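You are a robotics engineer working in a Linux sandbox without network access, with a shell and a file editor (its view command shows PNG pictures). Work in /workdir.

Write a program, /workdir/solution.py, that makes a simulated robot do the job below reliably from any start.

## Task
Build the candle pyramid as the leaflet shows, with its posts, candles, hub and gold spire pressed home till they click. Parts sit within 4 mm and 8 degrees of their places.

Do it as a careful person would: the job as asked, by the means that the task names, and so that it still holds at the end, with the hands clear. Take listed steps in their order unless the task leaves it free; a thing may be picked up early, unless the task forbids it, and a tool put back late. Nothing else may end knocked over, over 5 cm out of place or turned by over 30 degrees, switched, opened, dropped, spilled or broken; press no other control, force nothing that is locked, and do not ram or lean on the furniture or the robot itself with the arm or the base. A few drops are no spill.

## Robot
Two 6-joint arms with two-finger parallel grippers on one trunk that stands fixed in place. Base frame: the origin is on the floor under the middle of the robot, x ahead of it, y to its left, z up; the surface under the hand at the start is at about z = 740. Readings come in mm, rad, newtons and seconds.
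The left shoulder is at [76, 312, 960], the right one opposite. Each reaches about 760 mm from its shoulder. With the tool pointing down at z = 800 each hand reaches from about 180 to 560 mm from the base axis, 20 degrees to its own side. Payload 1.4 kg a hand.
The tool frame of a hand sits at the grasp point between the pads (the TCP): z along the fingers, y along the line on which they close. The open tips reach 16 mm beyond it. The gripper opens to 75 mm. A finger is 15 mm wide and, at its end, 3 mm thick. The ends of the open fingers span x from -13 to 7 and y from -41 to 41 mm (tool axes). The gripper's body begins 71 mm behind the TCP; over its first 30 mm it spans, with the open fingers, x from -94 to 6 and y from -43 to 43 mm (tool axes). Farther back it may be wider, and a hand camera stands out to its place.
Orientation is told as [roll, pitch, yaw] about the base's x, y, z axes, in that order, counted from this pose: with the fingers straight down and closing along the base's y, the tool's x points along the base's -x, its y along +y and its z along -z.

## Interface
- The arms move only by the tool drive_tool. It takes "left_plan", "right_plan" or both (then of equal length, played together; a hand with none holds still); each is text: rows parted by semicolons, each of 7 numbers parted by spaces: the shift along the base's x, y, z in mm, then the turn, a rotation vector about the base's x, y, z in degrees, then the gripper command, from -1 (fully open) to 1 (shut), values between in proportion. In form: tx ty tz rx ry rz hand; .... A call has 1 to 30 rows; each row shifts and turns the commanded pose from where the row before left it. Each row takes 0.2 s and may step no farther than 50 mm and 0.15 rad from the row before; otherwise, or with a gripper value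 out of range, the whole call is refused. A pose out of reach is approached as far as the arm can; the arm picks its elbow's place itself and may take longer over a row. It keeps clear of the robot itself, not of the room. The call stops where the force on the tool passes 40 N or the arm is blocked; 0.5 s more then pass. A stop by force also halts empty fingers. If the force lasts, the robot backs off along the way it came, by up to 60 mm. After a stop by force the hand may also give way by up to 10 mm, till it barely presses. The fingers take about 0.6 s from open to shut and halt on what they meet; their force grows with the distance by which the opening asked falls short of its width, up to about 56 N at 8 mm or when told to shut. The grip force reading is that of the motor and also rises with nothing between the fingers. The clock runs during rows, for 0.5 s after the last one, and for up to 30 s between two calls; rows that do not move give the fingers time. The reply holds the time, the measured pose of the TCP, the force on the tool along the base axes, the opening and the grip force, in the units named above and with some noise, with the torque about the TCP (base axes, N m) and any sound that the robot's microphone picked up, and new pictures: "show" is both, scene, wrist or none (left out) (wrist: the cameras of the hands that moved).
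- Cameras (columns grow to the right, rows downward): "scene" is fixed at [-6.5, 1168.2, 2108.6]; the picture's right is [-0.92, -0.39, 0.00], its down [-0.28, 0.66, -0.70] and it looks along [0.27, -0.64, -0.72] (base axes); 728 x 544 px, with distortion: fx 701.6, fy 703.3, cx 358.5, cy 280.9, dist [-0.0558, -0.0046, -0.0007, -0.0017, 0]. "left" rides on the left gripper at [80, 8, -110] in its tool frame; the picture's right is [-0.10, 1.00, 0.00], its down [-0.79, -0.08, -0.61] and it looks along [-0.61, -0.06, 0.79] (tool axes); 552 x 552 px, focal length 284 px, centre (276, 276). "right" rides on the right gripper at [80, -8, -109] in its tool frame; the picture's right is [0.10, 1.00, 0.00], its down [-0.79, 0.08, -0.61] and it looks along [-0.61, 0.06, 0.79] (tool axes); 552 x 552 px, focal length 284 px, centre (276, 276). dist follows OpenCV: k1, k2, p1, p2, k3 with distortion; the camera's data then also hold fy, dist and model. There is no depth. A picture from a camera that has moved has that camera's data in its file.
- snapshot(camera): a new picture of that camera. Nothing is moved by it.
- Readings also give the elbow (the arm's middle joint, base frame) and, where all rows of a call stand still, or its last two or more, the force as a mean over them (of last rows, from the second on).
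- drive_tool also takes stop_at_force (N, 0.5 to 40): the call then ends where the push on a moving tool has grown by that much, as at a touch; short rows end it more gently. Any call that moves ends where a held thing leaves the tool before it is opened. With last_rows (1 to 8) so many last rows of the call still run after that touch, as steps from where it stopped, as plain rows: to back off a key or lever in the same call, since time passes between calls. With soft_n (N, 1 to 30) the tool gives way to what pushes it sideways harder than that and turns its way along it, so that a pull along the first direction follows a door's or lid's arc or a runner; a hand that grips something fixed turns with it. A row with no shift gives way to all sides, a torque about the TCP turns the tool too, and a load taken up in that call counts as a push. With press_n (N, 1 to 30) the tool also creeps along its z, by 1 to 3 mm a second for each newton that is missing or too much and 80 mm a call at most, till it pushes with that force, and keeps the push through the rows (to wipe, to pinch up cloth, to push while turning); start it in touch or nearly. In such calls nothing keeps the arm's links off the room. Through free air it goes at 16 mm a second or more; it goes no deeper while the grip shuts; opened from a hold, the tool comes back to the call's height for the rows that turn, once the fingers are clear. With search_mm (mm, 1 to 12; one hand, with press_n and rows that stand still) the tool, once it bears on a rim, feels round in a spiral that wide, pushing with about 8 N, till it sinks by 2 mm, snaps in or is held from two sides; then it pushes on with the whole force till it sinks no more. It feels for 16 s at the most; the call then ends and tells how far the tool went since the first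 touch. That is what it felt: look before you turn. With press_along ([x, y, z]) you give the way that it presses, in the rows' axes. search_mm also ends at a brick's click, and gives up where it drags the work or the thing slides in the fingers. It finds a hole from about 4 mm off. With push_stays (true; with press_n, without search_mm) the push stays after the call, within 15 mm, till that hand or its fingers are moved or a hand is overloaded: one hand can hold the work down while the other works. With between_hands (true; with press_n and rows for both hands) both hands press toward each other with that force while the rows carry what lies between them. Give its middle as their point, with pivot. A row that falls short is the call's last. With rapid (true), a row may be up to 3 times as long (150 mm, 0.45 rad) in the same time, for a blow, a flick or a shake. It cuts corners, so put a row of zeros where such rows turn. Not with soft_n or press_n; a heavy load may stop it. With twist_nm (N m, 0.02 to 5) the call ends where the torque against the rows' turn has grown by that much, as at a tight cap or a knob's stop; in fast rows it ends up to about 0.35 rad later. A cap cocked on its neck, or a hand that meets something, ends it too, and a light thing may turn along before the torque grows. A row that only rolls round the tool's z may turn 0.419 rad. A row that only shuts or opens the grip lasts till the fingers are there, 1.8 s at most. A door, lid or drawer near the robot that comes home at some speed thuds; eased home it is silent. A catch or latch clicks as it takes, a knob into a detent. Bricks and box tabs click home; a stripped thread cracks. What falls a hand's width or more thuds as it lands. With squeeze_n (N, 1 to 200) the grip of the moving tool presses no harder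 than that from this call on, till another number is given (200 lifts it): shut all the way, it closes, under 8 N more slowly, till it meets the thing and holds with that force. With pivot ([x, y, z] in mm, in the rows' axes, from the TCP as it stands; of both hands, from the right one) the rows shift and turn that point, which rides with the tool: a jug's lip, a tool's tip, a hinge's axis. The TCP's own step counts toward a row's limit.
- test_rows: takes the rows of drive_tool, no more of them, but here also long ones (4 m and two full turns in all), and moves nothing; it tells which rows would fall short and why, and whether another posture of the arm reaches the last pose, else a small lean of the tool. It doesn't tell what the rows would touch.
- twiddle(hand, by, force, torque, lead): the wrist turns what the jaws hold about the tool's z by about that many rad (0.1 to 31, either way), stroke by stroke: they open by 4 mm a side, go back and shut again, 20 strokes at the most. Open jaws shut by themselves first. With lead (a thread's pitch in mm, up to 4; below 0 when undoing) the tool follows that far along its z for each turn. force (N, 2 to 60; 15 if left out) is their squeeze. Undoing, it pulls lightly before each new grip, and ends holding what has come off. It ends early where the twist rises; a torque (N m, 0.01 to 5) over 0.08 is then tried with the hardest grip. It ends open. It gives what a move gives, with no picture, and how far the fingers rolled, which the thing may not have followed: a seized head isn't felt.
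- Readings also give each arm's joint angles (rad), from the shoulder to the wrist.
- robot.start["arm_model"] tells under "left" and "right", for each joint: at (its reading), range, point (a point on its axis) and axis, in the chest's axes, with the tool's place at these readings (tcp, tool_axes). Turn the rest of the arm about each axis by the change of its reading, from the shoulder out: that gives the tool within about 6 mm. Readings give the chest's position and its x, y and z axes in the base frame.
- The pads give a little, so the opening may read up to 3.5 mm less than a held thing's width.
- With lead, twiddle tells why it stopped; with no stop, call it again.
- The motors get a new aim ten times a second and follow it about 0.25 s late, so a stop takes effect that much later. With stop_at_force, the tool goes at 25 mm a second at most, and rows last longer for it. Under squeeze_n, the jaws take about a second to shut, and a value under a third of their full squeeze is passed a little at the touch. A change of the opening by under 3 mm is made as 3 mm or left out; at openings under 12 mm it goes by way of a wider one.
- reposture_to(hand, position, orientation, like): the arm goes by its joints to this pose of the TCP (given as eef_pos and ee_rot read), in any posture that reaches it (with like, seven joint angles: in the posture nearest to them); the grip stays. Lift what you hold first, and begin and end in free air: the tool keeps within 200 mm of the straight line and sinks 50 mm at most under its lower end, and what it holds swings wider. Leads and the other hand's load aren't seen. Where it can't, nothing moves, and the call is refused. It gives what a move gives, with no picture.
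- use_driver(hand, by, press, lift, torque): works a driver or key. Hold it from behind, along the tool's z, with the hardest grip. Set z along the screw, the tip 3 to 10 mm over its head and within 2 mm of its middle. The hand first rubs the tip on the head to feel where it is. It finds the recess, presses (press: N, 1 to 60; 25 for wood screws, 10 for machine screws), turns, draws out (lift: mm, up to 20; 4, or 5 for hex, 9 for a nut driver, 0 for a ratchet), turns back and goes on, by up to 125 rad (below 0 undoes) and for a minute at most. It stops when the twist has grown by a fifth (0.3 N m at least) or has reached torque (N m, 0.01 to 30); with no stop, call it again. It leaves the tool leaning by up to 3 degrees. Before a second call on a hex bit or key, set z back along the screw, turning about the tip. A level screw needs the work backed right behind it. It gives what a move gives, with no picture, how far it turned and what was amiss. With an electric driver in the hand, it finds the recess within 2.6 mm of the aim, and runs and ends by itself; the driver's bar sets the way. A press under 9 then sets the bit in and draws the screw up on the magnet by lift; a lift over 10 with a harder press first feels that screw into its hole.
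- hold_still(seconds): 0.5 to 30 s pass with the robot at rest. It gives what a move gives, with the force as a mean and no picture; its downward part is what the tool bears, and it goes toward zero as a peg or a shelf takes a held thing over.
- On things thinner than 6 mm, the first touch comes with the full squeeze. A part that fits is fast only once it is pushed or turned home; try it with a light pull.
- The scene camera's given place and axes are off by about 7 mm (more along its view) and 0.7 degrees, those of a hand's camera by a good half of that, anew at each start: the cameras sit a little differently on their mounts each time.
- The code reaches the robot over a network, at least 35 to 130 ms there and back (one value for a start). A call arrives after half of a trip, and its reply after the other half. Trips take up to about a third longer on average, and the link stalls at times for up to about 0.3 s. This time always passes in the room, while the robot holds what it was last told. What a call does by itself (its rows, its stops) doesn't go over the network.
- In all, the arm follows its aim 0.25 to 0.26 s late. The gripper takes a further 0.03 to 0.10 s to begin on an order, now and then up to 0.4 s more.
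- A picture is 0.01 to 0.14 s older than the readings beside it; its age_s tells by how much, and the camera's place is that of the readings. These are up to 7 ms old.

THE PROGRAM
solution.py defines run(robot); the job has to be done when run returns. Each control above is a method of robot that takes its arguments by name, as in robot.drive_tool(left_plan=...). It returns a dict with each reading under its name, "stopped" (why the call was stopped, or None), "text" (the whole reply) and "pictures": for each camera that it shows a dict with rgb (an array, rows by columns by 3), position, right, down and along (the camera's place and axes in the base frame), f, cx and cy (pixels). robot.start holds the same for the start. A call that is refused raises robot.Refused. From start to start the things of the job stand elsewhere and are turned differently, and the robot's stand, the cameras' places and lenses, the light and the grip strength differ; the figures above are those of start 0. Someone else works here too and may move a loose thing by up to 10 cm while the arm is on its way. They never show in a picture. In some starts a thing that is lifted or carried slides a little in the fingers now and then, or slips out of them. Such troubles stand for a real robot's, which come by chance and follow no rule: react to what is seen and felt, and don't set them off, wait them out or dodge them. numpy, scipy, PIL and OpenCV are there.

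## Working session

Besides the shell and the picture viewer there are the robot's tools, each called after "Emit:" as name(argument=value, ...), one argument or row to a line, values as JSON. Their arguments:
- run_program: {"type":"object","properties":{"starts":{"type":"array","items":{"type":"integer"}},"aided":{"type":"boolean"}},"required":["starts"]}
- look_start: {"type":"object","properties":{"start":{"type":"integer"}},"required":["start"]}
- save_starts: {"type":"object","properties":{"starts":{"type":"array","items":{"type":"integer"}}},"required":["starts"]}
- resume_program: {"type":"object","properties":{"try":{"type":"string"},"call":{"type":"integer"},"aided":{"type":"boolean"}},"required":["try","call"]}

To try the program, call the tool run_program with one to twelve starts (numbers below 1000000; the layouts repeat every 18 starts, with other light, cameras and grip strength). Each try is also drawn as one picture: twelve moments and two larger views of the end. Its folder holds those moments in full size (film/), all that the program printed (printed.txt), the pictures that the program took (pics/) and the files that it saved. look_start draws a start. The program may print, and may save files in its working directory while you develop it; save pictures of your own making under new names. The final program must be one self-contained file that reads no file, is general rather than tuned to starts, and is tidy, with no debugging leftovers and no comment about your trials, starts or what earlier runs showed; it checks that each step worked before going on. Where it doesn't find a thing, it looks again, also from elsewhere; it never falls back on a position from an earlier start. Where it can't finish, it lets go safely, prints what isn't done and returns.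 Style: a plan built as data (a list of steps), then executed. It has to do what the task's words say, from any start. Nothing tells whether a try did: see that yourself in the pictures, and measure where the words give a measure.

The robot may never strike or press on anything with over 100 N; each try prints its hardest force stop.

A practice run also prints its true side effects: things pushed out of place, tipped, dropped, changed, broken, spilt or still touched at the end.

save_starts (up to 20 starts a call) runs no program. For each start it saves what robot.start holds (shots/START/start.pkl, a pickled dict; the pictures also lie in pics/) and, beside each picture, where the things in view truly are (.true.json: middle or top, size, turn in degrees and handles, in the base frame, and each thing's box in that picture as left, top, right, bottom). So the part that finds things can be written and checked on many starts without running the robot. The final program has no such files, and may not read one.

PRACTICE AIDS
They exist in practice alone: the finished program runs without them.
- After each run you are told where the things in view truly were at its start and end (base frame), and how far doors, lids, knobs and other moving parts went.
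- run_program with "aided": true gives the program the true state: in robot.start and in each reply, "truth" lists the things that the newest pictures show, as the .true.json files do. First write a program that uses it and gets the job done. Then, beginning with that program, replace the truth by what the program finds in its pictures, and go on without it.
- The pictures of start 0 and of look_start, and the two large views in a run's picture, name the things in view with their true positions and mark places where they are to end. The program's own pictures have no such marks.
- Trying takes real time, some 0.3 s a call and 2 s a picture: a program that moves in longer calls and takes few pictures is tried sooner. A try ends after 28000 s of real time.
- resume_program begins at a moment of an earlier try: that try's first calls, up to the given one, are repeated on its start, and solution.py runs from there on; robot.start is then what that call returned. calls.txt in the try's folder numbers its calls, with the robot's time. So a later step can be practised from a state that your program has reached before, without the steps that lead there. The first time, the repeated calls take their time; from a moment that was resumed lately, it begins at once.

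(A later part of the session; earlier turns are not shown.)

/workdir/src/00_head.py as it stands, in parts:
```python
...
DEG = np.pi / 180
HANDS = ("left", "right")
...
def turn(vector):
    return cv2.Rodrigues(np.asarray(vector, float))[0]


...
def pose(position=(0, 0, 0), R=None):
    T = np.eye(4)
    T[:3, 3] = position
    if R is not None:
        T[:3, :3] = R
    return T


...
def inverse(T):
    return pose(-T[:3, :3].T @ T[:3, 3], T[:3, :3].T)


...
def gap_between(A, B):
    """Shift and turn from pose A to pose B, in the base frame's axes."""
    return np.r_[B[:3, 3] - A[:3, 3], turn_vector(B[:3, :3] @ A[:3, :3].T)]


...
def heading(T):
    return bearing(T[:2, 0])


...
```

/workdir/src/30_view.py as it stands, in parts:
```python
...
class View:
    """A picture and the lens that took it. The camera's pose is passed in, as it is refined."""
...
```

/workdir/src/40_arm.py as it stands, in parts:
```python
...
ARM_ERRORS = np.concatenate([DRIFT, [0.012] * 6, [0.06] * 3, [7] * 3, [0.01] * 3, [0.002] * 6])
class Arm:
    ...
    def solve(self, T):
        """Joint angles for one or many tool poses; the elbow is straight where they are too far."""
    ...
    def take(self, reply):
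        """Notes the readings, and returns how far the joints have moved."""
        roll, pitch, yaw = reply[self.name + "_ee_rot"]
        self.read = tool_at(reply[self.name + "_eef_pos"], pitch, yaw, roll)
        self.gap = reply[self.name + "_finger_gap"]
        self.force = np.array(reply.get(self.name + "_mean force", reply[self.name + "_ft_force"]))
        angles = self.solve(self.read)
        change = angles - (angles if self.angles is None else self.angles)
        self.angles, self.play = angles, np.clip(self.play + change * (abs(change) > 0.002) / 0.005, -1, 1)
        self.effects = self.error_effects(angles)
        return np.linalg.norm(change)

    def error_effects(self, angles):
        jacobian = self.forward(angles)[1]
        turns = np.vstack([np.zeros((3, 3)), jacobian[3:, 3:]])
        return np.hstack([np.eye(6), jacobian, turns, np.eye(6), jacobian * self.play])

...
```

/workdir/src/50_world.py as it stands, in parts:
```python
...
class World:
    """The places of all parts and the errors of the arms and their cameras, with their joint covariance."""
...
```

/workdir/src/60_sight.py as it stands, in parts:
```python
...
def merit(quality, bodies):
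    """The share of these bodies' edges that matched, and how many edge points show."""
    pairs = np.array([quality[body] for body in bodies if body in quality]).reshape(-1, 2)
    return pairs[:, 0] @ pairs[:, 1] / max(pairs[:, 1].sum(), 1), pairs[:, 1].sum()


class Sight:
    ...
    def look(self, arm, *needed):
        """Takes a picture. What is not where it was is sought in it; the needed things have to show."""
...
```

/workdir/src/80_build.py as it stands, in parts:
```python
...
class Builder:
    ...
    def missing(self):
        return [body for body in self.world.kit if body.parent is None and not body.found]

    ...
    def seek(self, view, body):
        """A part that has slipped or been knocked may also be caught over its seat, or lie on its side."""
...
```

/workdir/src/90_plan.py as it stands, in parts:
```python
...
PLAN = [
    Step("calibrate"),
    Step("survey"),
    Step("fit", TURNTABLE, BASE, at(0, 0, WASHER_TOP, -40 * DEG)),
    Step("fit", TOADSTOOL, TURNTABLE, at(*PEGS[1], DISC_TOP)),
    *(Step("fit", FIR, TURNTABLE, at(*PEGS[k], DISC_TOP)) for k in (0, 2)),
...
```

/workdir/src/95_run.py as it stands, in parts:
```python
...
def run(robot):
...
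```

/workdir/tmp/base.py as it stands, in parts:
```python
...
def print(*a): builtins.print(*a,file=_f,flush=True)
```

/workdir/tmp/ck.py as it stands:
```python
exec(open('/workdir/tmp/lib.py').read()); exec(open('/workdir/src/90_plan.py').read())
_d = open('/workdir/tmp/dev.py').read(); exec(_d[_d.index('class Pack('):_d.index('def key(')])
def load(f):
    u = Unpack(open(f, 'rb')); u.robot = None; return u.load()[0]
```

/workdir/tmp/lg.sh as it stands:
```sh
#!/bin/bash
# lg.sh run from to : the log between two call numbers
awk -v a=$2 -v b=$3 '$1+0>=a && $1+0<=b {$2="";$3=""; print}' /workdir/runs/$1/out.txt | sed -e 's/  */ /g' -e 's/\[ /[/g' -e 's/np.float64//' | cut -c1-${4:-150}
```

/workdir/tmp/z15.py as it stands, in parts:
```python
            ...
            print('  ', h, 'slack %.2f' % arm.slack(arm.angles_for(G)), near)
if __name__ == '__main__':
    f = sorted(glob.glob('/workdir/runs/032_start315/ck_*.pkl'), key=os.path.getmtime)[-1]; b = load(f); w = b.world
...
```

```bash
cd /workdir && cat > tmp/z32.py <<'EOF'
exec(open('/workdir/tmp/ck.py').read())
np.set_printoptions(suppress=True,precision=1,linewidth=200)
import sys
for d in sorted(glob.glob('/workdir/runs/03[46]_*')):
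    fs=sorted(glob.glob(d+'/ck_*.pkl'),key=lambda f: float(os.path.basename(f)[3:].split('_')[0]))
    b=load(fs[min(13,len(fs)-1)]); w=b.world
    s=d[-3:]+' base %s '%b.base.pose()[:2,3]
    for a in b.arms:
        z=a.errors/ARM_ERRORS
        s+='| %s wrist %s shift %s chi %.0f '%(a.name[0],a.errors[12:15]/DEG,a.errors[15:18],(z[6:]**2).sum())
    print(s)
d='/workdir/runs/036_start424'
fs=sorted(glob.glob(d+'/ck_*.pkl'),key=lambda f: float(os.path.basename(f)[3:].split('_')[0]))
for f in (fs[1],fs[2],fs[-1]):
    b=load(f)
    for a in b.arms: print(a.name,(a.errors/ARM_ERRORS), gap_between(a.read,a.pose())*(1,1,1,57,57,57))
EOF
python3 tmp/z32.py
```

```text
412 base [484.2 -38. ] | l wrist [ 0.7 -0.1  1. ] shift [-3.8  0.6  2.7] chi 15 | r wrist [ 0.2 -0.  -1.5] shift [ 4.9 -0.9 -0.8] chi 25 
413 base [464.3 -73.7] | l wrist [0.4 0.3 1.4] shift [-6.4  2.9  3.9] chi 11 | r wrist [0.1 0.2 0.4] shift [ 6.4 -2.9  2.2] chi 37 
414 base [452.8 -46.9] | l wrist [ 0.5 -0.4 -1.1] shift [-2.4 -2.4  3.6] chi 39 | r wrist [ 0.   0.4 -0.1] shift [3.2 1.7 0.9] chi 8 
415 base [466.5 -65.6] | l wrist [ 0.8 -0.3  1. ] shift [-1.7  3.1  1.5] chi 26 | r wrist [0.1 0.3 0.3] shift [ 1.7 -3.1  1.3] chi 17 
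416 base [499.3 -72.7] | l wrist [ 0.2 -0.3 -0.4] shift [-7.5 -1.   3.7] chi 38 | r wrist [0.3 0.5 0. ] shift [ 9.2 -0.   0.4] chi 17 
417 base [455.2 -19.6] | l wrist [0.2 0.1 1.2] shift [-0.8  2.3  2.7] chi 8 | r wrist [0.1 0.1 0.2] shift [ 0.8 -2.3  4.6] chi 10 
418 base [496.8 -39.5] | l wrist [0.7 0.3 2.4] shift [-1.6  1.2  2.3] chi 37 | r wrist [ 0.4 -0.4  0.7] shift [ 4.1 -5.1  1.6] chi 18 
419 base [463.1 -36. ] | l wrist [ 0.9 -0.4 -1.4] shift [-2.6 -3.2  4.3] chi 62 | r wrist [ 0.   0.6 -2.8] shift [2.6 3.2 0.8] chi 8 
420 base [469.8 -52.8] | l wrist [ 0.3 -0.2  0.6] shift [2.7 0.8 1.6] chi 3 | r wrist [-0.   0.8  0.7] shift [-0.8 -3.3  0.9] chi 5 
421 base [462.4 -38.6] | l wrist [ 0.3 -0.1  0.8] shift [-6.4  0.2  3.4] chi 10 | r wrist [ 0.2  0.8 -0.8] shift [ 9.7 -0.6  0.6] chi 26 
422 base [ 471.7 -101.1] | l wrist [ 0.3 -0.4  0.5] shift [ 4.9 -0.3  1.9] chi 23 | r wrist [0.5 0.1 1.7] shift [-3.  -3.   1.3] chi 5 
423 base [470.9 -28.2] | l wrist [ 0.7 -0.5 -0.4] shift [-0.4 -1.1  2.2] chi 15 | r wrist [ 0.5 -0.2  2.8] shift [ 2.7 -6.9  2.3] chi 31 
424 base [ 494.6 -103.6] | l wrist [ 0.7 -2.3  1.2] shift [40.6  8.9  0.7] chi 266 | r wrist [ 2.3 -0.9 -4.6] shift [-33.9 -10.5  -6.6] chi 158 
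425 base [503.  -39.9] | l wrist [ 0.8 -0.1  0.1] shift [ 4.6 -1.6  0.6] chi 18 | r wrist [-0.1  1.3  1.9] shift [-6.8 -1.2  1.6] chi 9 
426 base [508.1 -62.6] | l wrist [ 0.3  0.1 -0. ] shift [ 4.6 -0.6  2.5] chi 6 | r wrist [-0.3  0.6 -1. ] shift [-6.4 -2.3  1.3] chi 8 
427 base [499.1 -69.2] | l wrist [ 0.7 -0.1  2. ] shift [-6.9  0.6  5.2] chi 19 | r wrist [0.3 0.8 1.4] shift [ 7.6 -2.9  1.6] chi 9 
428 base [458.2 -52.9] | l wrist [0.  0.1 0.6] shift [-6.  -1.   2.2] chi 4 | r wrist [-0.1  0.  -1.5] shift [ 2.1 -1.5  3.2] chi 19 
429 base [497.6 -93.3] | l wrist [ 0.4 -0.1  2.6] shift [-10.1   3.5   5.2] chi 57 | r wrist [1.1 0.9 1.5] shift [13.6 -3.4  0.1] chi 18 
430 base [484.2 -39.1] | l wrist [ 0.8 -0.1  1.1] shift [-3.8 -0.3  2.3] chi 14 | r wrist [ 0.  -0.  -1.5] shift [ 4.5 -2.3  0.1] chi 23 
431 base [465.9 -67.2] | l wrist [0.6 0.3 1.3] shift [-12.2   3.1   3.3] chi 15 | r wrist [-0.3  0.5  0.4] shift [12.2 -3.1  2.4] chi 43 
432 base [453.4 -48.3] | l wrist [ 0.7 -0.3 -1.2] shift [-1.6 -2.9  3.2] chi 40 | r wrist [ 0.3  0.7 -0.3] shift [2.8 0.1 0.3] chi 8 
433 base [467.7 -67.3] | l wrist [ 0.9 -0.5  1.1] shift [-0.4  3.   1.5] chi 24 | r wrist [0.1 0.1 0.3] shift [ 0.4 -3.   1.8] chi 19 
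434 base [499.6 -72.7] | l wrist [ 0.2 -0.4 -0.2] shift [-7.8 -1.6  4.1] chi 41 | r wrist [ 0.4  0.8 -0.3] shift [10.2 -0.9  0.3] chi 16 
435 base [455.7 -18.8] | l wrist [0.1 0.  1.4] shift [-1.3  2.1  2.8] chi 7 | r wrist [ 0.1 -0.   0.3] shift [ 1.3 -2.1  3.9] chi 8 
left [-0.1 -3.8 -0.1  1.9  0.7  2.7  4.8  0.3 -4.2 -2.4  0.7 -1.1  2.7 -1.   0.6  2.6  3.2 -0.6 -0.9 -2.4 -5.9 -2.9 -2.9  0.5  0.2  0.7 -3.1] [22.4 -9.7 12.2 -0.3  4.4 -5.6]
right [ 0.4 -0.4 -0.1  0.1  0.1 -0.  -8.   0.4  2.9  3.  -0.  -0.8  0.5  0.2 -1.  -2.6 -3.2  0.8  1.  -2.8 -0.8 -1.3 -0.5  0.7 -1.  -2.5  0.1] [-33.6 -44.2  -7.   -0.9   4.4  -2. ]
left [-0.  -0.2 -0.  -0.  -0.   0.1 12.   5.2 -6.2  1.4  7.6 -3.   1.3 -2.   1.   3.3  2.9  0.4 -2.3 -1.3  1.6 -0.5 -1.   0.  -0.2 -1.2 -0.7] [38.2 10.6 13.6 -3.5  3.7 -6.7]
right [-0.5  3.9  3.   1.2 -0.3 -1.3 -6.9 -0.4  3.5  2.9  2.2 -0.8  0.7 -0.1 -0.8 -3.3 -2.9  0.6  1.5 -2.6 -1.4 -1.2 -1.4  1.9  0.9 -3.6  0.6] [-14.9 -61.3  -3.3  -3.7   2.4  -3.3]
left [ 1.2  0.5 -1.9  1.4 -0.7  0.4 12.7  1.2 -1.4  6.2  3.   2.8  0.2 -0.7  0.4  5.8  1.3  0.1 -1.5 -1.8  1.7 -1.1 -0.5 -0.2 -0.3 -0.6 -0.6] [-13.8 -35.1 -10.9   1.1   4.1  -5.3]
right [-0.3 -0.1  0.  -0.  -0.1  0.2 -9.4 -1.1  1.3  5.2  1.1 -0.4  0.7 -0.3 -1.3 -4.8 -1.5 -0.9  0.4 -2.5 -0.1 -0.3 -0.6 -0.1  0.1 -1.2  1. ] [-51.2 -44.3 -10.1  -1.3   4.4  -1.8]
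```

```bash
cd /workdir && ls -d runs/*start406 runs/*start208 runs/*start100 runs/*start10 2>/dev/null; tmp/lg.sh 033_start406 0 24 150 | grep -v "None 0 False" | head -40; tmp/lg.sh 036_start424 0 8 150; head -12 runs/036_start424/calls.txt | cut -c1-200
```

```text
runs/026_start100
runs/030_start208
runs/033_start406
0 === STEP 0 calibrate
5 CHECKPOINT before step 1 call 5 real 12 s
5 === STEP 1 survey
5 survey survey
6 travel left <285.0 330.0 1000.0 p14 h0> [-0.7 0.3 2. ] q3 1.94
7 travel right <338.6 -308.7 973.1 p21 h-4> [0.34 0.52 1.5 ] q3 2.00
8 look right
8 confirm base None 5 True <531.1 -48.9 740.0 p0 h-21> ((0.8118120997254713), 236)
8 confirm vane rack None 5 True <349.7 -331.3 740.0 p0 h-13> ((0.8633495868880999), 185)
8 confirm crown plate None 4 True <591.1 -324.6 740.0 p0 h-7> ((0.808457969924281), 93)
8 best_spin -10
8 confirm turntable None 1 True <613.1 161.5 740.0 p0 h-10> ((0.8213014914653686), 46)
8 best_spin -15
8 confirm hub None 1 True <503.0 -464.9 740.0 p0 h-19> ((0.6175318645163177), 74)
9 travel right <322.8 -140.2 978.6 p27 h10> [0.73 -0.73 1.13] q3 2.01
10 look right base 0.79/220
10 confirm post rack None 5 True <467.6 329.9 740.0 p0 h2> ((0.8957941395075325), 54)
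10 confirm fir None 1 True <476.4 154.2 740.0 p0 h0> ((0.8732268846106216), 22)
10 confirm toadstool None 1 True <307.2 120.8 740.0 p0 h0> ((0.8095982249334898), 37)
11 travel right <395.8 -83.9 963.7 p14 h48> [0.56 -0.59 4.91] q3 1.33
12 look right base 0.80/270
12 confirm fir None 1 True <299.6 257.2 740.0 p0 h0> ((0.875915663981244), 25)
12 confirm spire None 1 False
13 travel right <285.0 -330.0 1000.0 p14 h0> [-6.76 2.29 -1.4 ] q3 1.95
14 travel left <331.0 310.5 975.3 p21 h4> [-0.1 0.51 -0.12] q3 2.02
15 look left base 0.77/141
16 travel left <307.8 207.5 940.9 p6 h-9> [1.13 0.05 2.72] q3 1.95
17 look left base 0.80/147
18 travel left <315.9 143.8 980.2 p27 h-10> [-1.27 1.9 -1.16] q3 2.00
19 look left base 0.77/208
20 travel left <392.9 90.6 967.1 p14 h-48> [0.96 -0.42 5.02] q3 1.37
21 look left base 0.79/227
21 confirm spire None 2 False
21 search
22 travel left <291.6 76.4 946.2 p10 h-24> [-0.74 1.5 -2.8 ] q3 1.72
23 look left base 0.79/205
23 confirm spire None 1 False
24 travel left <285.0 330.0 1000.0 p14 h0> [-2.41 0.23 -0.25] q3 1.95
0 === STEP 0 calibrate
5 CHECKPOINT before step 1 call 5 real 7 s
5 === STEP 1 survey
5 survey survey
6 travel left <285.0 330.0 1000.0 p14 h0> [2.2 0.3 2.3] q3 1.94
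7 travel right <330.0 -309.6 974.5 p21 h-4> [0.59 0.52 0.15] q3 2.02
8 look right
8 confirm base None 4 True <571.1 -89.8 740.0 p0 h-31> ((0.8177427838692082), 242)
8 confirm vane rack None 4 True <346.1 -337.7 740.0 p0 h-23> ((0.8439896129660621), 186)
8 confirm post rack None 0 False
8 confirm crown plate None 4 True <586.2 -369.2 740.0 p0 h-15> ((0.8470744563962692), 88)
8 confirm turntable None 2 True <680.3 109.4 740.0 p0 h-12> ((0.8663380387665904), 54)
8 confirm hub None 1 True <479.8 -492.1 740.0 p0 h-28> ((0.7945347462338722), 87)
8 confirm fir None 0 False
8 confirm fir None 0 False
8 confirm toadstool None 0 False
8 confirm spire None 0 False
1 0.1 s snapshot
2 2.3 s drive_tool
3 2.4 s snapshot
4 5.0 s drive_tool
5 5.7 s drive_tool
6 6.9 s drive_tool
7 8.5 s drive_tool
8 8.6 s snapshot
9 23.8 s drive_tool
10 23.9 s snapshot
11 32.6 s drive_tool
12 32.7 s snapshot
```

Emit:
save_starts(
  starts=[424,406,442,460],
)

```text
shots/424: start.pkl, pics/000_scene.true.json, pics/000_right.true.json, pics/000_left.true.json
shots/406: start.pkl, pics/000_scene.true.json, pics/000_right.true.json, pics/000_left.true.json
shots/442: start.pkl, pics/000_scene.true.json, pics/000_right.true.json, pics/000_left.true.json
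shots/460: start.pkl, pics/000_scene.true.json, pics/000_right.true.json, pics/000_left.true.json
```

```bash
cd /workdir && python3 - <<'EOF'
import cv2, numpy as np
ims=[cv2.imread(f'/workdir/runs/{r}/v{n:04d}.jpg') for r,n in (('036_start424',8),('036_start424',10),('036_start424',15),('033_start406',8),('033_start406',10),('033_start406',15))]
ims=[cv2.resize(i,None,fx=.6,fy=.6,interpolation=cv2.INTER_AREA) for i in ims]
cv2.imwrite('/workdir/tmp/a.png',np.vstack([np.hstack(ims[:3]),np.hstack(ims[3:])]))
EOF
ls runs/036_start424/pics | head
```

```text
000_left.json
000_left.png
000_right.json
000_right.png
000_scene.json
000_scene.png
001_left.json
001_left.png
003_right.json
003_right.png
```

View /workdir/tmp/a.png

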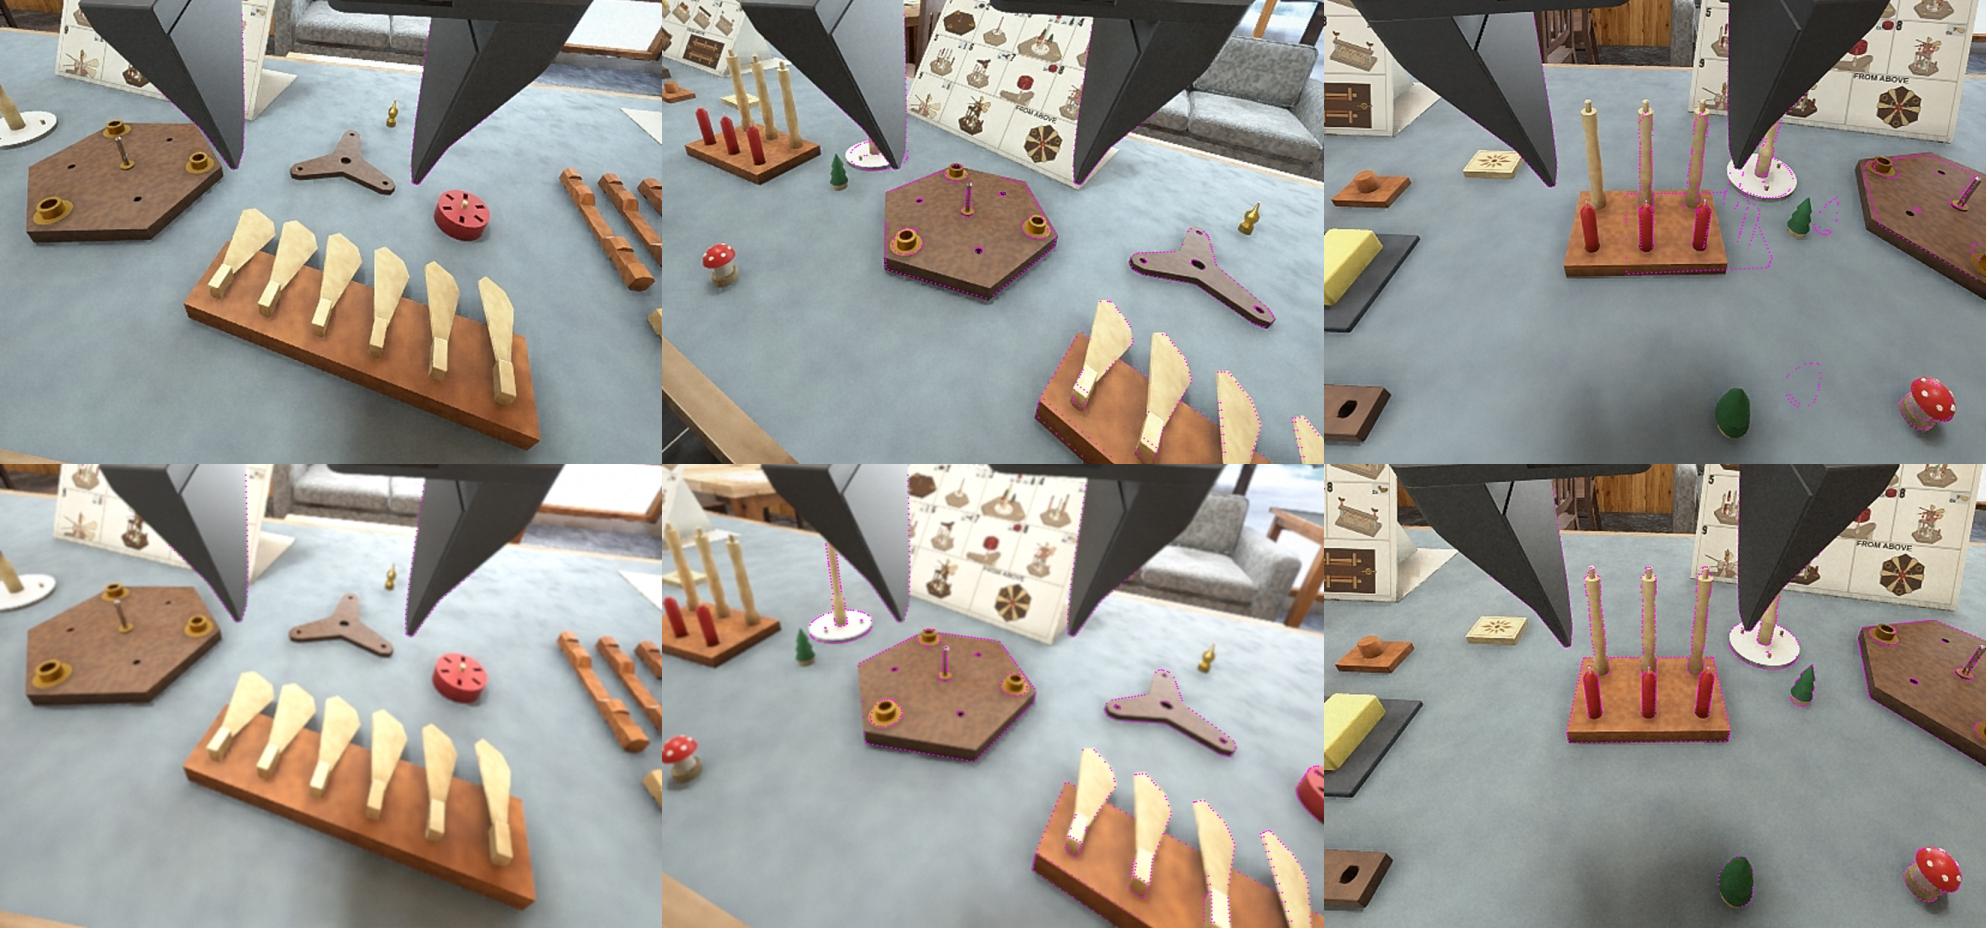

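```bash
cd /workdir; ls shots | tr '\n' ' '; python3 -c "
import json
d=json.load(open('shots/424/pics/000_right.true.json')); print(json.dumps(d)[:900])"
```

```text
0 1 10 11 12 13 14 15 16 17 2 3 4 406 424 442 460 5 6 7 8 9 {"time_s": 0.0, "things": [{"name": "pyramid base", "centre": [514.0, -42.0, 772.0], "size": [199.0, 230.0, 64.0], "yaw": -108.0, "tilt": 0, "foot_top_z": [740.0, 804.0], "box": [202, 263, 349, 367]}, {"name": "turntable", "centre": [576.0, 172.0, 821.0], "size": [92.0, 92.0, 162.0], "yaw": -91.0, "tilt": 0, "foot_top_z": [740.0, 902.0]}, {"name": "little fir", "centre": [308.0, 252.0, 767.0], "size": [24.0, 24.0, 54.0], "yaw": -120.0, "tilt": 0, "foot_top_z": [740.0, 794.0], "box": [524, 230, 552, 258]}, {"name": "little fir", "centre": [485.0, 151.0, 767.0], "size": [24.0, 24.0, 54.0], "yaw": -67.0, "tilt": 0, "foot_top_z": [740.0, 794.0]}, {"name": "little toadstool", "centre": [318.0, 116.0, 760.0], "size": [25.0, 25.0, 41.0], "yaw": -88.0, "tilt": 0, "foot_top_z": [740.0, 781.0], "box": [421, 216, 451, 245]}, {"name": "crown plate", "centre": [609.0, -312.0, 745.0], "size": [142.0, 
```

```bash
cd /workdir && cat > tmp/z33.py <<'EOF'
exec(open('/workdir/tmp/ck.py').read())
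np.set_printoptions(suppress=True,precision=1,linewidth=200)
import sys
def first(run):
    d='/workdir/runs/'+run
    fs=sorted(glob.glob(d+'/ck_*.pkl'),key=lambda f: float(os.path.basename(f)[3:].split('_')[0]))
    b=load(fs[0]); w=b.world
    rgb, name, cam, tool, gap, parts, _ = pickle.load(open(f'{d}/p0008.pkl', 'rb'))
    arm=w.arms[name]; print('errors',arm.errors[12:15]/DEG,'cam local',arm.camera.local[:3,3], 'mismatch', gap_between(tool@arm.camera.local,cam))
    arm.read=tool; arm.angles=arm.solve(tool); arm.effects=arm.error_effects(arm.angles)
    v = View(dict(rgb=rgb, f=283.8, cx=276, cy=276, position=cam[:3, 3], right=cam[:3, 0], down=cam[:3, 1], along=cam[:3, 2])); v.arm = arm
    b.step=PLAN[1]
    return b,w,arm,v
if __name__=='__main__':
  b,w,arm,v=first(sys.argv[1])
  _fit=World.fit
  def fit(self,view,bodies):
    r=_fit(self,view,bodies)
    print('    fit',[x.kind.name for x in bodies][:2],np.round(merit(r,bodies),2),bodies[0].pose()[:3,3],round(heading(bodies[0].pose())/DEG),'arm',gap_between(arm.read,arm.pose())*(1,1,1,57,57,57)); return r
  World.fit=fit
  _put=World.put_as_seen
  def put(self,body,T,view): print('  guess',T[:3,3],round(heading(T)/DEG)); _put(self,body,T,view)
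  World.put_as_seen=put
  for body in b.missing()[:2]:
    print(body.kind.name); b.seek(v,body)
EOF
python3 tmp/z33.py 036_start424
```

```text
errors [0. 0. 0.] cam local [  80.6  -10.2 -110.1] mismatch [0. 0. 0. 0. 0. 0.]
base
  guess [606.2 -34.  740. ] -24
    fit ['base'] [  0.8 230. ] [532.7 -51.5 740. ] -22 arm [-2.   0.4 -7.3 -1.2  3.9  2.6]
    fit ['base'] [  0.8 231. ] [532.3 -51.7 740. ] -22 arm [-2.   0.4 -7.6 -1.3  3.8  2.7]
  guess [577.6 -30.9 740. ] -24
    fit ['base'] [  0.8 243. ] [572.5 -89.5 740. ] -31 arm [-2.1 -1.3 -7.4 -0.9  3.9 -6.6]
    fit ['base'] [  0.8 240. ] [571.6 -89.9 740. ] -31 arm [-2.1 -1.3 -7.7 -0.9  3.9 -6.6]
  guess [588.4 -38.  740. ] -12
    fit ['base'] [  0.8 232. ] [543.5 -59.1 740. ] -24 arm [-1.9  0.  -6.8 -1.2  3.8  0.5]
    fit ['base'] [  0.8 235. ] [541.5 -58.7 740. ] -24 arm [-2.   0.1 -7.5 -1.2  3.8  0.8]
  guess [606.9 -34.4 740. ] 36
    fit ['base'] [  0.5 230. ] [531.6 -50.5 740. ] 38 arm [-1.9  0.4 -6.8 -1.3  3.9  2.9]
    fit ['base'] [  0.5 232. ] [531.2 -50.6 740. ] 39 arm [-2.   0.4 -7.2 -1.3  3.9  2.9]
    fit ['base'] [  0.8 242. ] [571.1 -89.8 740. ] -31 arm [-2.1 -1.3 -7.8 -0.9  3.9 -6.5]
vane rack
  guess [ 345.3 -335.7  740. ] -27
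    fit ['vane rack', 'vane'] [  0.8 504. ] [ 346.3 -337.7  740. ] -23 arm [-1.9 -1.3 -5.8 -0.9  4.  -6.6]
    fit ['vane rack', 'vane'] [  0.8 504. ] [ 346.2 -337.7  740. ] -23 arm [-1.9 -1.3 -5.8 -0.9  4.1 -6.6]
  guess [ 346. -309.  740.] -27
    fit ['vane rack', 'vane'] [  0.6 493. ] [ 364.4 -295.6  740. ] -24 arm [-1.9 -1.3 -6.4 -0.9  4.  -6.6]
    fit ['vane rack', 'vane'] [  0.6 507. ] [ 364.2 -295.5  740. ] -23 arm [-2.  -1.3 -6.4 -0.9  4.  -6.5]
  guess [ 358.8 -306.   740. ] -36
    fit ['vane rack', 'vane'] [  0.6 503. ] [ 364.7 -295.6  740. ] -24 arm [-1.9 -1.3 -6.1 -0.9  4.  -6.6]
    fit ['vane rack', 'vane'] [  0.6 497. ] [ 364.5 -295.5  740. ] -24 arm [-1.9 -1.3 -6.1 -0.9  4.  -6.5]
  guess [ 353.  -320.6  740. ] -9
    fit ['vane rack', 'vane'] [  0.6 506. ] [ 364.4 -295.6  740. ] -24 arm [-1.9 -1.3 -6.4 -0.9  4.  -6.6]
    fit ['vane rack', 'vane'] [  0.6 499. ] [ 364.3 -295.5  740. ] -23 arm [-2.  -1.3 -6.4 -0.9  4.  -6.6]
    fit ['base', 'vane rack'] [  0.8 735. ] [571.7 -88.4 740. ] -31 arm [-1.9 -1.3 -5.8 -0.9  4.1 -6.4]
```

```bash
cd /workdir && tmp/lg.sh 036_start428 338 412 165 | grep -v "^[0-9]* \(search\|stand_by\|seating\)" | head -110
```

```text
338 look right crown 0.79/163
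338 pick right crown plate <18.6 0.0 18.2 p37 h0>
338 reach right crown plate <18.6 0.0 18.2 p37 h0> 48.50
339 travel right <295.0 157.5 803.2 p37 h76> [0.84 -0.07 -0.31] q3 1.65
340 look right crown 0.79/163
341 line <295.3 157.7 772.2 p37 h76> err [-0.04 0.13 3.29] F [-0.1 -0.2 0.5]
342 look right crown 0.79/166
343 line <295.3 157.7 758.2 p37 h76> err [1.56 -1.11 0.02] F [-0.8 1.1 2.1]
344 grip 0.00 gap 38.9 F [-0.97 -0.62 2.45]
345 line <296.5 156.8 807.2 p37 h76> err [0.02 -0.67 -1.22] F [0.2 -0.2 -1. ]
346 look right crown 0.79/162 hand [25.45 -0.01 2.94]
347 !! stopped in row 6 (right hand): the held thing left the tool; the commanded pose is now the measured one
347 TROUBLE the right arm stopped short
347 recover None
348 relax F [-0.8 -1.2 -0.3] OFF [-25.75 219.1 -12.28] tilt 1.6
349 grip 30 gap 30.0 F [-0.17 -0.37 -0.19]
350 line <328.0 136.4 940.6 p35 h66> err [0.13 -1.05 -0.28] F [-0.1 0.4 -0.5]
351 travel right <285.0 -330.0 1000.0 p14 h0> [-0.28 -1.21 1.17] q3 1.95
352 travel left <244.8 161.1 1055.0 p17 h-34> [4.41 -1.21 -2.74] q3 1.71
353 look left base 0.83/113
353 confirm crown plate base 17 False
353 confirm crown plate None 4 True <312.1 193.8 740.0 p0 h79> ((0.7261374205150483), 129)
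353 fit fit the crown plate
353 misfit 290.08 aside -145.53 high 0.2 deg, clicks 6 popped 0
353 pick left crown plate <-8.3 -14.3 17.5 p44 h-120>
353 reach left crown plate <-8.3 -14.3 17.5 p44 h-120> 42.50
354 travel left <324.6 183.0 802.5 p43 h-40> [2.88 -0.08 -0.04] q3 2.77
355 look left crown 0.76/157 base 0.77/104
356 line <324.6 182.9 771.5 p43 h-40> err [0.21 0.47 -0.22] F [-0.4 -0.3 1.7]
357 look left crown 0.76/160 base 0.76/78
358 line <324.5 183.0 757.5 p43 h-40> err [0.44 0.83 -1.26] F [0.2 0.5 2.4]
359 grip 0.00 gap 39.2 F [-0.31 -0.01 1.34]
360 line <326.2 182.3 805.8 p44 h-41> err [1.55 -1.48 0.05] F [-0.6 -1.2 -2.4] OFF [6.75 285.41 -96.64] tilt 0.2
361 look left crown 0.69/125 base 0.69/39 OFF [9.04 284.86 -96.4 ] tilt 0.7 hand [24.39 0.41 -0.42]
362 travel left <475.7 -55.7 953.4 p44 h-5> [2.09 0.28 7.19] q3 1.15
363 travel right <337.4 -117.8 1010.6 p52 h31> [-2.88 2.48 1.05] q3 2.25
364 WATCH left crown 0.60/92 base 0.84/69 OFF [2.22 0.83 57.17] tilt 0.4 hand [24.84 0.38 0.09]
365 look left crown 0.63/154 base 0.86/36 OFF [2.28 1.38 57.2 ] tilt 0.4 hand [24.38 0.35 -0.08]
366 enter 26.90 13.20
368 WATCH left crown 0.73/88 base 0.83/58 OFF [3.84 2.37 39.05] tilt 7.4 hand [22.99 0.32 -3.61]
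369 look left crown 0.56/91 base 0.81/47 OFF [4.09 3.99 38.75] tilt 7.2 hand [23.69 0.27 -2.65]
369 TROUBLE the crown plate is caught above its seat
369 recover None
370 relax F [-0.8 0.4 -0.8] OFF [3.82 5.95 39.33] tilt 7.3
371 line <483.5 -53.1 990.1 p45 h-4> err [-1.38 0.27 -2.42] F [-1.3 1.5 -2.1] OFF [2.56 5.24 86.96] tilt 7.4
371 fit fit the crown plate
371 misfit 5.91 aside 86.96 high 7.3 deg, clicks 6 popped 0
372 travel left <474.7 -55.2 953.8 p52 h-5> [2.62 3.13 -1.16] q3 1.41
373 travel right <337.7 -117.5 1010.6 p52 h31> [1.31 0.06 -0.86] q3 2.23
374 WATCH left crown 0.71/88 base 0.82/63 OFF [0.58 3.63 48.95] tilt 0.8 hand [24.21 0.25 -2.31]
375 look left crown 0.56/88 base 0.88/16 OFF [0.41 3.87 48.84] tilt 0.8 hand [24.08 0.07 -2.28]
376 enter 26.90 13.20
378 WATCH left crown 0.78/98 base 0.84/63 OFF [-0.73 2.3 30.33] tilt 0.3 hand [24.08 0.07 -2.26]
379 look left crown 0.56/92 base 0.86/30 OFF [-0.71 2.46 30.32] tilt 0.2 hand [24.12 -0.02 -2.25]
381 WATCH left crown 0.77/103 base 0.84/67 OFF [0.4 2.06 30.07] tilt 0.3 hand [24.13 -0.07 -2.18]
382 look left crown 0.54/90 base 0.87/29 OFF [0.55 2.16 30.09] tilt 0.3 hand [24.16 -0.05 -2.13]
384 WATCH left crown 0.75/96 base 0.84/66 OFF [-0.08 1.57 30.75] tilt 0.3 hand [24.06 -0.04 -2.22]
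385 look left crown 0.56/92 base 0.87/31 OFF [0.03 1.52 30.84] tilt 0.2 hand [24.22 -0.1 -2.14]
387 WATCH left crown 0.77/106 base 0.85/64 OFF [-0.06 0.89 29.55] tilt 0.3 hand [24.25 -0.08 -2.14]
388 look left crown 0.55/94 base 0.84/34 OFF [-0.05 0.76 29.53] tilt 0.2 hand [24.25 -0.13 -2.15]
389 line <475.1 -54.0 926.5 p52 h-5> err [1.3 -1.35 4.84] F [0.4 -1.5 1. ] OFF [2.11 0.59 27.55] tilt 0.7
391 WATCH left crown 0.76/101 base 0.84/62 OFF [-1.32 1.66 30.03] tilt 0.2 hand [24.19 -0.1 -2.31]
392 look left crown 0.54/91 base 0.87/30 OFF [-1.31 1.37 30.15] tilt 0.0 hand [24.31 -0.22 -2.22]
394 WATCH left crown 0.77/103 base 0.83/67 OFF [-0.45 1.29 30.27] tilt 0.1 hand [24.3 -0.26 -2.16]
395 look left crown 0.56/93 base 0.86/31 OFF [-0.34 1.13 30.27] tilt 0.1 hand [24.37 -0.26 -2.23]
397 WATCH left crown 0.78/101 base 0.84/65 OFF [-0.11 0.62 28.66] tilt 0.4 hand [24.53 -0.23 -2.17]
398 look left crown 0.55/97 base 0.86/33 OFF [-0.11 0.74 28.62] tilt 0.4 hand [24.49 -0.29 -2.18]
399 line <474.8 -54.0 926.7 p53 h-5> err [2.33 -2.06 4.91] F [0. 0.5 2.2] OFF [3.38 0.71 27.57] tilt 1.1
401 WATCH left crown 0.78/95 base 0.83/61 OFF [-1.11 0.59 28.58] tilt 0.3 hand [24.43 -0.28 -2.31]
402 look left crown 0.55/96 base 0.84/35 OFF [-1.06 0.88 28.48] tilt 0.3 hand [24.49 -0.23 -2.14]
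404 WATCH left crown 0.76/101 base 0.83/64 OFF [0.17 1.61 30.1 ] tilt 0.3 hand [24.49 -0.21 -2.2 ]
405 look left crown 0.55/95 base 0.84/30 OFF [0.22 1.8 30.06] tilt 0.2 hand [24.58 -0.14 -2.16]
407 WATCH left crown 0.77/101 base 0.85/66 OFF [-0.04 0.39 31.02] tilt 0.1 hand [24.53 -0.16 -2.23]
408 look left crown 0.55/95 base 0.86/29 OFF [-0.01 -0.01 31.17] tilt 0.1 hand [24.62 -0.16 -2.15]
409 line <474.6 -54.5 926.8 p53 h-5> err [-0.65 0.33 -0.1 ] F [1. 0.1 -0.4] OFF [-0.79 -0.2 22.85] tilt 0.2
409 sink 13.20
410 line <474.0 -54.2 921.2 p52 h-5> err [0.17 -0.19 0.87] F [-0.3 -0.1 0. ] OFF [-0.45 -0.21 18.15] tilt 0.1
411 line <473.9 -54.1 917.2 p53 h-5> err [-0.36 0.19 0.93] F [0. -0.4 0.7] OFF [-1.22 -0.32 14.16] tilt 0.0
411 enter 11.20 3
412 line <474.5 -54.4 917.6 p52 h-5> err [0.31 -1.45 2.24] F [-0.7 -0.3 -0.4] OFF [0.95 -0.87 15.89] tilt 0.1
```

```bash
cd /workdir && tmp/lg.sh 036_start426 680 712 165 | head -50; echo ----; tmp/lg.sh 036_start434 400 414 165; echo ...; tmp/lg.sh 036_start434 470 492 165
```

```text
681 look right vane 0.63/31 vane r 0.74/137 OFF [-2.2 1.04 16.25] tilt 7.5 hand [13.19 -0.02 11.47]
683 look right vane 0.64/32 vane r 0.75/144 OFF [-0.72 0.56 17.22] tilt 6.9 hand [13.29 -0.06 11.48]
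684 line <363.0 -511.2 793.7 p44 h-14> err [0.5 -0.9 -1.12] F [-0.2 0. 0.8] OFF [-0. -0.2 10.38] tilt 6.9
685 line <360.7 -511.4 789.7 p49 h-14> err [-0.43 -0.48 -1.52] F [-0.6 -1.2 1.5] OFF [-0.27 -0.7 5.85] tilt 1.8
685 sink -1.00
686 line <360.2 -511.9 782.7 p49 h-14> err [0.37 0.14 -0.39] F [-0.3 0.2 0.6] OFF [0.05 -0.45 -0.04] tilt 1.8
686 let_go right vane rack
687 relax F [0.5 -0.3 0.2] OFF [0.65 0.12 -0.25] tilt 1.8
688 grip 16.50 gap 16.0 F [-0.35 0.29 0.21]
689 line <361.3 -511.5 827.1 p49 h-14> err [-1.38 -0.18 -1.08] F [0.8 0.7 -1.1]
690 look right vane 0.64/51
690 TROUBLE the vane lay badly in the fingers
690 recover None
691 relax F [-0.1 -0.2 -0.1]
692 line <360.7 -512.3 876.6 p49 h-14> err [0.6 1.31 0.13] F [0.1 0.1 -1.3]
692 search
692 fit fit the vane
692 misfit 489.46 aside -172.69 high 1.0 deg, clicks 7 popped 0
692 aim fit the vane
692 turn_rotor -0.01 0.19
692 pick right vane <1.1 0.0 19.5 p44 h0>
692 reach right vane <1.1 0.0 19.5 p44 h0> 24.00
693 travel right <363.1 -511.1 829.1 p41 h-13> [0.85 0.09 0.94] q3 2.38
694 look right vane 0.68/46
695 line <363.1 -511.0 798.3 p41 h-13> err [0.48 0.31 -0.92] F [0.4 -0.7 0.6]
696 look right vane 0.66/49
697 line <363.0 -511.0 784.4 p41 h-13> err [-0.93 0.41 -1.22] F [0.3 -0.1 0.5]
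698 grip 0.00 gap 9.0 F [-0.49 0.06 0.89]
699 line <361.6 -510.4 819.5 p41 h-13> err [-0.13 -0.04 -1.07] F [0.5 -0.1 -1.2] OFF [-0.4 0.09 36.58] tilt 2.8
700 look right vane 0.68/38 OFF [0.08 -0.04 37. ] tilt 2.8 hand [11.84 -0.13 12.25]
700 seating
701 travel right <526.1 -46.5 993.7 p36 h44> [-2.89 0.96 -0.3 ] q3 0.96
701 stand_by
702 travel left <419.0 26.9 1045.6 p52 h-36> [3.39 3.83 -1.94] q3 1.75
703 WATCH right vane 0.65/31 base 0.87/42 OFF [-0.26 3.1 38.94] tilt 6.7 hand [11.66 -0.06 13.07]
704 look right vane 0.78/36 hub 0.85/50 base 0.90/11 OFF [-0.05 2.43 38.81] tilt 6.6 hand [11.84 -0.07 12.94]
705 enter 15.50 -1.00
707 WATCH right vane 0.67/29 base 0.87/42 OFF [-1.96 -0.32 18.56] tilt 7.0 hand [11.98 -0.09 12.82]
708 look right vane 0.78/38 hub 0.77/33 base 0.90/17 OFF [-1.71 -1.63 18.31] tilt 7.0 hand [11.88 -0.05 12.88]
710 WATCH right vane 0.69/27 base 0.88/43 OFF [-1.56 -0.13 15.86] tilt 7.4 hand [11.89 -0.05 12.85]
711 look right vane 0.76/37 hub 0.83/26 base 0.89/18 OFF [-1.44 0.63 15.86] tilt 7.1 hand [11.87 -0. 12.88]
----
400 line <519.1 -69.5 910.7 p37 h11> err [0.19 -0.81 2.94] F [-0.5 0.1 2. ] OFF [1.04 -1.5 10.14] tilt 0.3
401 line <517.6 -69.6 917.0 p36 h11> err [0.74 0.32 -0.29] F [0.8 0.2 0.7] OFF [0.53 -0.14 13.36] tilt 0.0
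402 WATCH right crown 0.72/92 base 0.83/44 OFF [0.72 -0.24 13.59] tilt 0.6 hand [25.01 0.03 3.19]
403 look right crown 0.74/141 base 0.81/90 OFF [0.63 -0.05 13.68] tilt 0.5 hand [25.15 0.02 3.19]
404 line <517.5 -69.5 917.0 p37 h11> err [-0.77 -0.52 -3.72] F [-1.7 -0.2 0.3] OFF [-1.32 -0.13 10.07] tilt 0.4
405 WATCH right crown 0.70/102 base 0.83/45 OFF [-1.35 -0.03 10.3 ] tilt 1.4 hand [25.04 0.05 2.85]
406 look right crown 0.72/133 base 0.82/90 OFF [-1.16 -0.12 10.58] tilt 0.5 hand [25.32 0.07 3.25]
407 line <516.9 -70.0 910.6 p36 h11> err [0.1 -0.01 1.94] F [-0.7 0. 0.4] OFF [-1.08 -0.18 9.14] tilt 0.5
407 sink 3
408 line <516.9 -70.0 907.1 p36 h11> err [0.61 -0.49 2.97] F [-0.2 0.3 0.5] OFF [-0.79 -0.87 6.64] tilt 0.6
409 line <517.3 -70.6 906.4 p36 h11> err [0.26 0.32 2.09] F [0.2 0.2 1.2] OFF [-0.71 -0.74 5.09] tilt 0.6
409 bottom_out
409 let_go right base
410 !! heard: pop
410 relax F [-0.6 0.6 -1.8] OFF [-1.17 0.14 5.86] tilt 0.7
411 !! heard: snap
411 grip 46.40 gap 46.8 F [0.11 0.23 -0.44]
412 line <516.8 -69.6 954.4 p36 h11> err [-0.06 -0.72 -0.17] F [-0.9 0.1 0.1]
413 WATCH right crown 0.65/110 base 0.83/43
414 look right crown 0.78/132 base 0.81/40
414 misfit 1.62 aside -0.41 high 0.1 deg, clicks 6 popped 0
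...
470 line <512.9 -59.3 957.9 p48 h43> err [0.78 -0.16 -0.86] F [-0.1 0.1 0.7] OFF [0.79 0.23 0.83] tilt 1.8
470 bottom_out
470 let_go right hub
471 relax F [2.6 1.3 0.4] OFF [1.78 -0.37 1.59] tilt 1.4
472 grip 16.50 gap 16.9 F [0.11 0.33 -0.07]
473 line <514.4 -59.2 1002.3 p48 h43> err [-0.25 -0.72 -1.09] F [-0.6 0.5 -0.6]
474 WATCH right vane 0.77/62 base 0.86/44
475 look right vane 0.81/55
475 misfit 0.35 aside -0.23 high 0.9 deg, clicks 7 popped 0
476 CHECKPOINT before step 16 call 476 real 1313 s
476 === STEP 16 fit the vane
476 fit fit the vane
476 misfit 468.81 aside -172.19 high 2.7 deg, clicks 7 popped 0
476 aim fit the vane
476 turn_rotor -2.07 0.19
476 stroke_plan (0.76 right <-3.1 0.0 21.3 p50 h0> vane vane -1.06)
476 stroke right <-3.1 0.0 21.3 p50 h0> vane vane -1.06
476 reach right vane <-3.1 0.0 21.3 p50 h0> 18.00
477 travel left <285.0 330.0 1000.0 p14 h0> [-0.24 1.36 -1.12] q3 1.93
478 travel right <512.4 -61.4 1003.7 p47 h43> [0.27 0.25 2.19] q3 1.50
479 look right vane 0.80/50
480 line <512.5 -61.7 972.5 p47 h43> err [-0.16 -1.5 -0.69] F [1.4 0.8 0.5]
481 look right vane 0.76/39 base 0.79/26
482 line <512.4 -61.7 958.5 p47 h43> err [0.02 -1.2 -2.56] F [1.3 0.3 0.8]
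485 TROUBLE the fingers do not get round the vane
485 recover vane
486 relax F [-0.7 0.4 0.2]
487 line <516.6 -61.0 1017.9 p50 h43> err [0.03 -0.39 0.13] F [0.1 0.7 -1.4]
488 travel right <425.5 -96.9 1050.7 p21 h27> [0.3 -0.14 -0.91] q3 1.01
489 look right base 0.62/132
489 search
489 fit fit the vane
489 misfit 468.45 aside -172.16 high 2.6 deg, clicks 7 popped 0
489 aim fit the vane
489 turn_rotor -2.07 0.19
489 stroke_plan (2.41 right <-6.1 0.0 19.3 p62 h0> vane vane -1.06)
489 stroke right <-6.1 0.0 19.3 p62 h0> vane vane -1.06
489 reach right vane <-6.1 0.0 19.3 p62 h0> 18.00
490 travel right <509.7 -64.1 1001.6 p59 h43> [-0.74 -0.52 0.15] q3 1.82
491 look right vane 0.76/52
492 line <509.8 -64.3 970.6 p59 h43> err [-0.08 -0.91 -1.41] F [-0.7 -0.3 0.8]
```

```bash
cd /workdir && cat runs/036_start424/pics/008_right.json; echo; ls runs/036_start424/pics | head -24 | tr '\n' ' '; cat tmp/lib.py; for d in runs/033* runs/034* runs/036*; do echo -n "$(basename $d | cut -c10-):$(awk '/STEP 2 /{exit} /mend/{n++} END{print n+0}' $d/out.txt) "; done
```

```text
000_left.json 000_left.png 000_right.json 000_right.png 000_scene.json 000_scene.png 001_left.json 001_left.png 003_right.json 003_right.png 009_right.json 009_right.png 012_right.json 012_right.png 015_right.json 015_right.png 018_left.json 018_left.png 021_left.json 021_left.png 024_left.json 024_left.png 026_left.json 026_left.png import pickle,sys,time,os,json,glob
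for f in sorted(glob.glob('/workdir/src/[0-8]*.py')): exec(compile(open(f).read(),f,'exec'))
np.set_printoptions(linewidth=220,suppress=True,precision=2)
NAMES={'pyramid base':BASE,'turntable':TURNTABLE,'little fir':FIR,'little toadstool':TOADSTOOL,'crown plate':CROWN,'fan vane':VANE,'turned post':POST,'red candle':CANDLE,'fan hub':HUB}
def shot(k):
    d=pickle.load(open(f'/workdir/shots/{k}/start.pkl','rb')); d['truth']=[t for c in ('scene','left','right') for t in json.load(open(f'/workdir/shots/{k}/pics/000_{c}.true.json'))['things']]; return d
def draw(v,bodies,sc=2,flip=True):
    im=cv2.resize(v.rgb.astype('u1')[:,:,::-1],None,fx=sc,fy=sc,interpolation=cv2.INTER_CUBIC)
    for b in bodies:
        s,T=b if isinstance(b,tuple) else (b.solid,b.pose())
        for p in v.outline(s,T)[1]:
            q=((p+.5)*sc-.5)*16; cv2.circle(im,tuple(int(x) for x in q),int(6*min(sc,2)),(255,0,255),-1,cv2.LINE_AA,4)
    return im[::-1,::-1].copy() if flip else im
400:0 401:0 402:0 403:0 404:0 405:0 406:0 407:0 408:0 409:0 410:0 411:0 412:0 413:0 414:0 415:0 416:0 417:0 418:1 419:0 420:0 421:0 422:0 423:0 424:12 425:0 426:0 427:1 428:0 429:0 430:0 431:1 432:0 433:0 434:0 435:0 cat: runs/036_start424/pics/008_right.json: No such file or directory
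```

```bash
cd /workdir && cat runs/036_start424/pics/009_right.json | cut -c1-700; echo; cat > tmp/sv.py <<'EOF'
# replays a run's survey from its pictures; extra: injected wrist errors (deg about the tool's x, y, z) for left and right
exec(open('/workdir/tmp/ck.py').read())
from scipy.spatial.transform import Rotation
from PIL import Image
def reading(name,T,gap=75.0):
    r=Rotation.from_matrix(T[:3,:3]@np.diag([-1.,1,-1])).as_euler('xyz')
    return {name+'_ee_rot':r,name+'_eef_pos':T[:3,3],name+'_finger_gap':gap,name+'_ft_force':[0,0,0]}
def survey(run,extra=np.zeros((2,3)),views=7,talk=False):
    d='/workdir/runs/'+run
    fs=sorted(glob.glob(d+'/ck_*.pkl'),key=lambda f: float(os.path.basename(f)[3:].split('_')[0]))
    b=load(fs[0]); w=b.world; b.step=PLAN[1]
    mends=[]; _m=b.sight.mend; b.sight.mend=lambda v,x:(mends.append(x.kind.name),_m(v,x))
    for f in sorted(glob.glob(d+'/pics/*.json'))[5:5+views]:
        j=json.load(open(f)); name=f[:-5].split('_')[-1]; arm=w.arms[name]
        j=j.get('camera',j); pic=dict(rgb=np.array(Image.open(f[:-4]+'png').convert('RGB')),**{k:j[k] for k in ('position','right','down','along','f','cx','cy')})
        v=View(pic); v.arm=arm
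        T=v.pose@inverse(arm.camera.stock[1])@pose((0,0,-200))@pose(R=turn(extra[HANDS.index(name)]*DEG))@pose((0,0,200))
        rep={}
        for a in b.arms: rep.update(reading(a.name,T if a is arm else a.read))
        w.take(rep)
        b.sight.picture=lambda a: v
        b.sight.look(arm)
        for body in b.missing(): b.seek(v,body)
        if talk: print(f[-14:],b.base.pose()[:2,3],round(heading(b.base.pose())/DEG),gap_between(arm.read,arm.pose())*(1,1,1,57,57,57),mends,[x.kind.name for x in b.missing()])
    chi=[round(((a.errors/ARM_ERRORS)[6:]**2).sum()) for a in b.arms]
    return b,'%s base %s %d chi %s share %.2f mends %s missing %s'%(run[-3:],b.base.pose()[:2,3].round(),heading(b.base.pose())/DEG,chi,merit(b.sight.quality,[b.base])[0],len(mends),[x.kind.name for x in b.missing()])
if __name__=='__main__':
    t=time.time(); print(survey(sys.argv[1],talk=True)[1],time.time()-t)
EOF
python3 tmp/sv.py 036_start424
```

```text
{"position": [215.7, -308.3, 1046.2], "right": [-0.0213, 0.9992, -0.0334], "down": [0.5054, 0.0395, 0.862], "along": [0.8626, 0.0015, -0.5058], "f": 283.8, "cx": 276.0, "cy": 276.0, "age_s": 0.029}

009_right.json [572.61 -90.66] -31 [-1.86 -1.38 -5.56 -0.88  4.14 -6.97] [] ['post rack', 'fir', 'fir', 'toadstool', 'spire']
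012_right.json [542.23 -47.61] -24 [17.13  2.58 -9.02 -4.86  2.74 -0.25] ['base', 'vane rack', 'crown plate'] ['fir']
015_right.json [536.8  -47.21] -23 [26.11 -7.87 -5.13 -3.59  1.73  1.61] ['base', 'vane rack', 'crown plate', 'turntable'] []
/018_left.json [515.02 -48.89] -22 [21.41  7.58 -1.08 -2.6   3.33 -0.17] ['base', 'vane rack', 'crown plate', 'turntable'] []
/021_left.json [508.61 -49.95] -21 [ 4.82 14.45  0.96  0.24  2.98  1.08] ['base', 'vane rack', 'crown plate', 'turntable'] []
/024_left.json [508.78 -51.41] -21 [ 3.96 14.43 -4.26  0.13  3.08  0.35] ['base', 'vane rack', 'crown plate', 'turntable'] []
/026_left.json [508.81 -51.61] -21 [-1.23  8.25 -0.57  1.03  3.46  0.85] ['base', 'vane rack', 'crown plate', 'turntable'] []
424 base [509. -52.] -20 chi [39, 50] share 0.78 mends 4 missing [] 27.14731502532959
```

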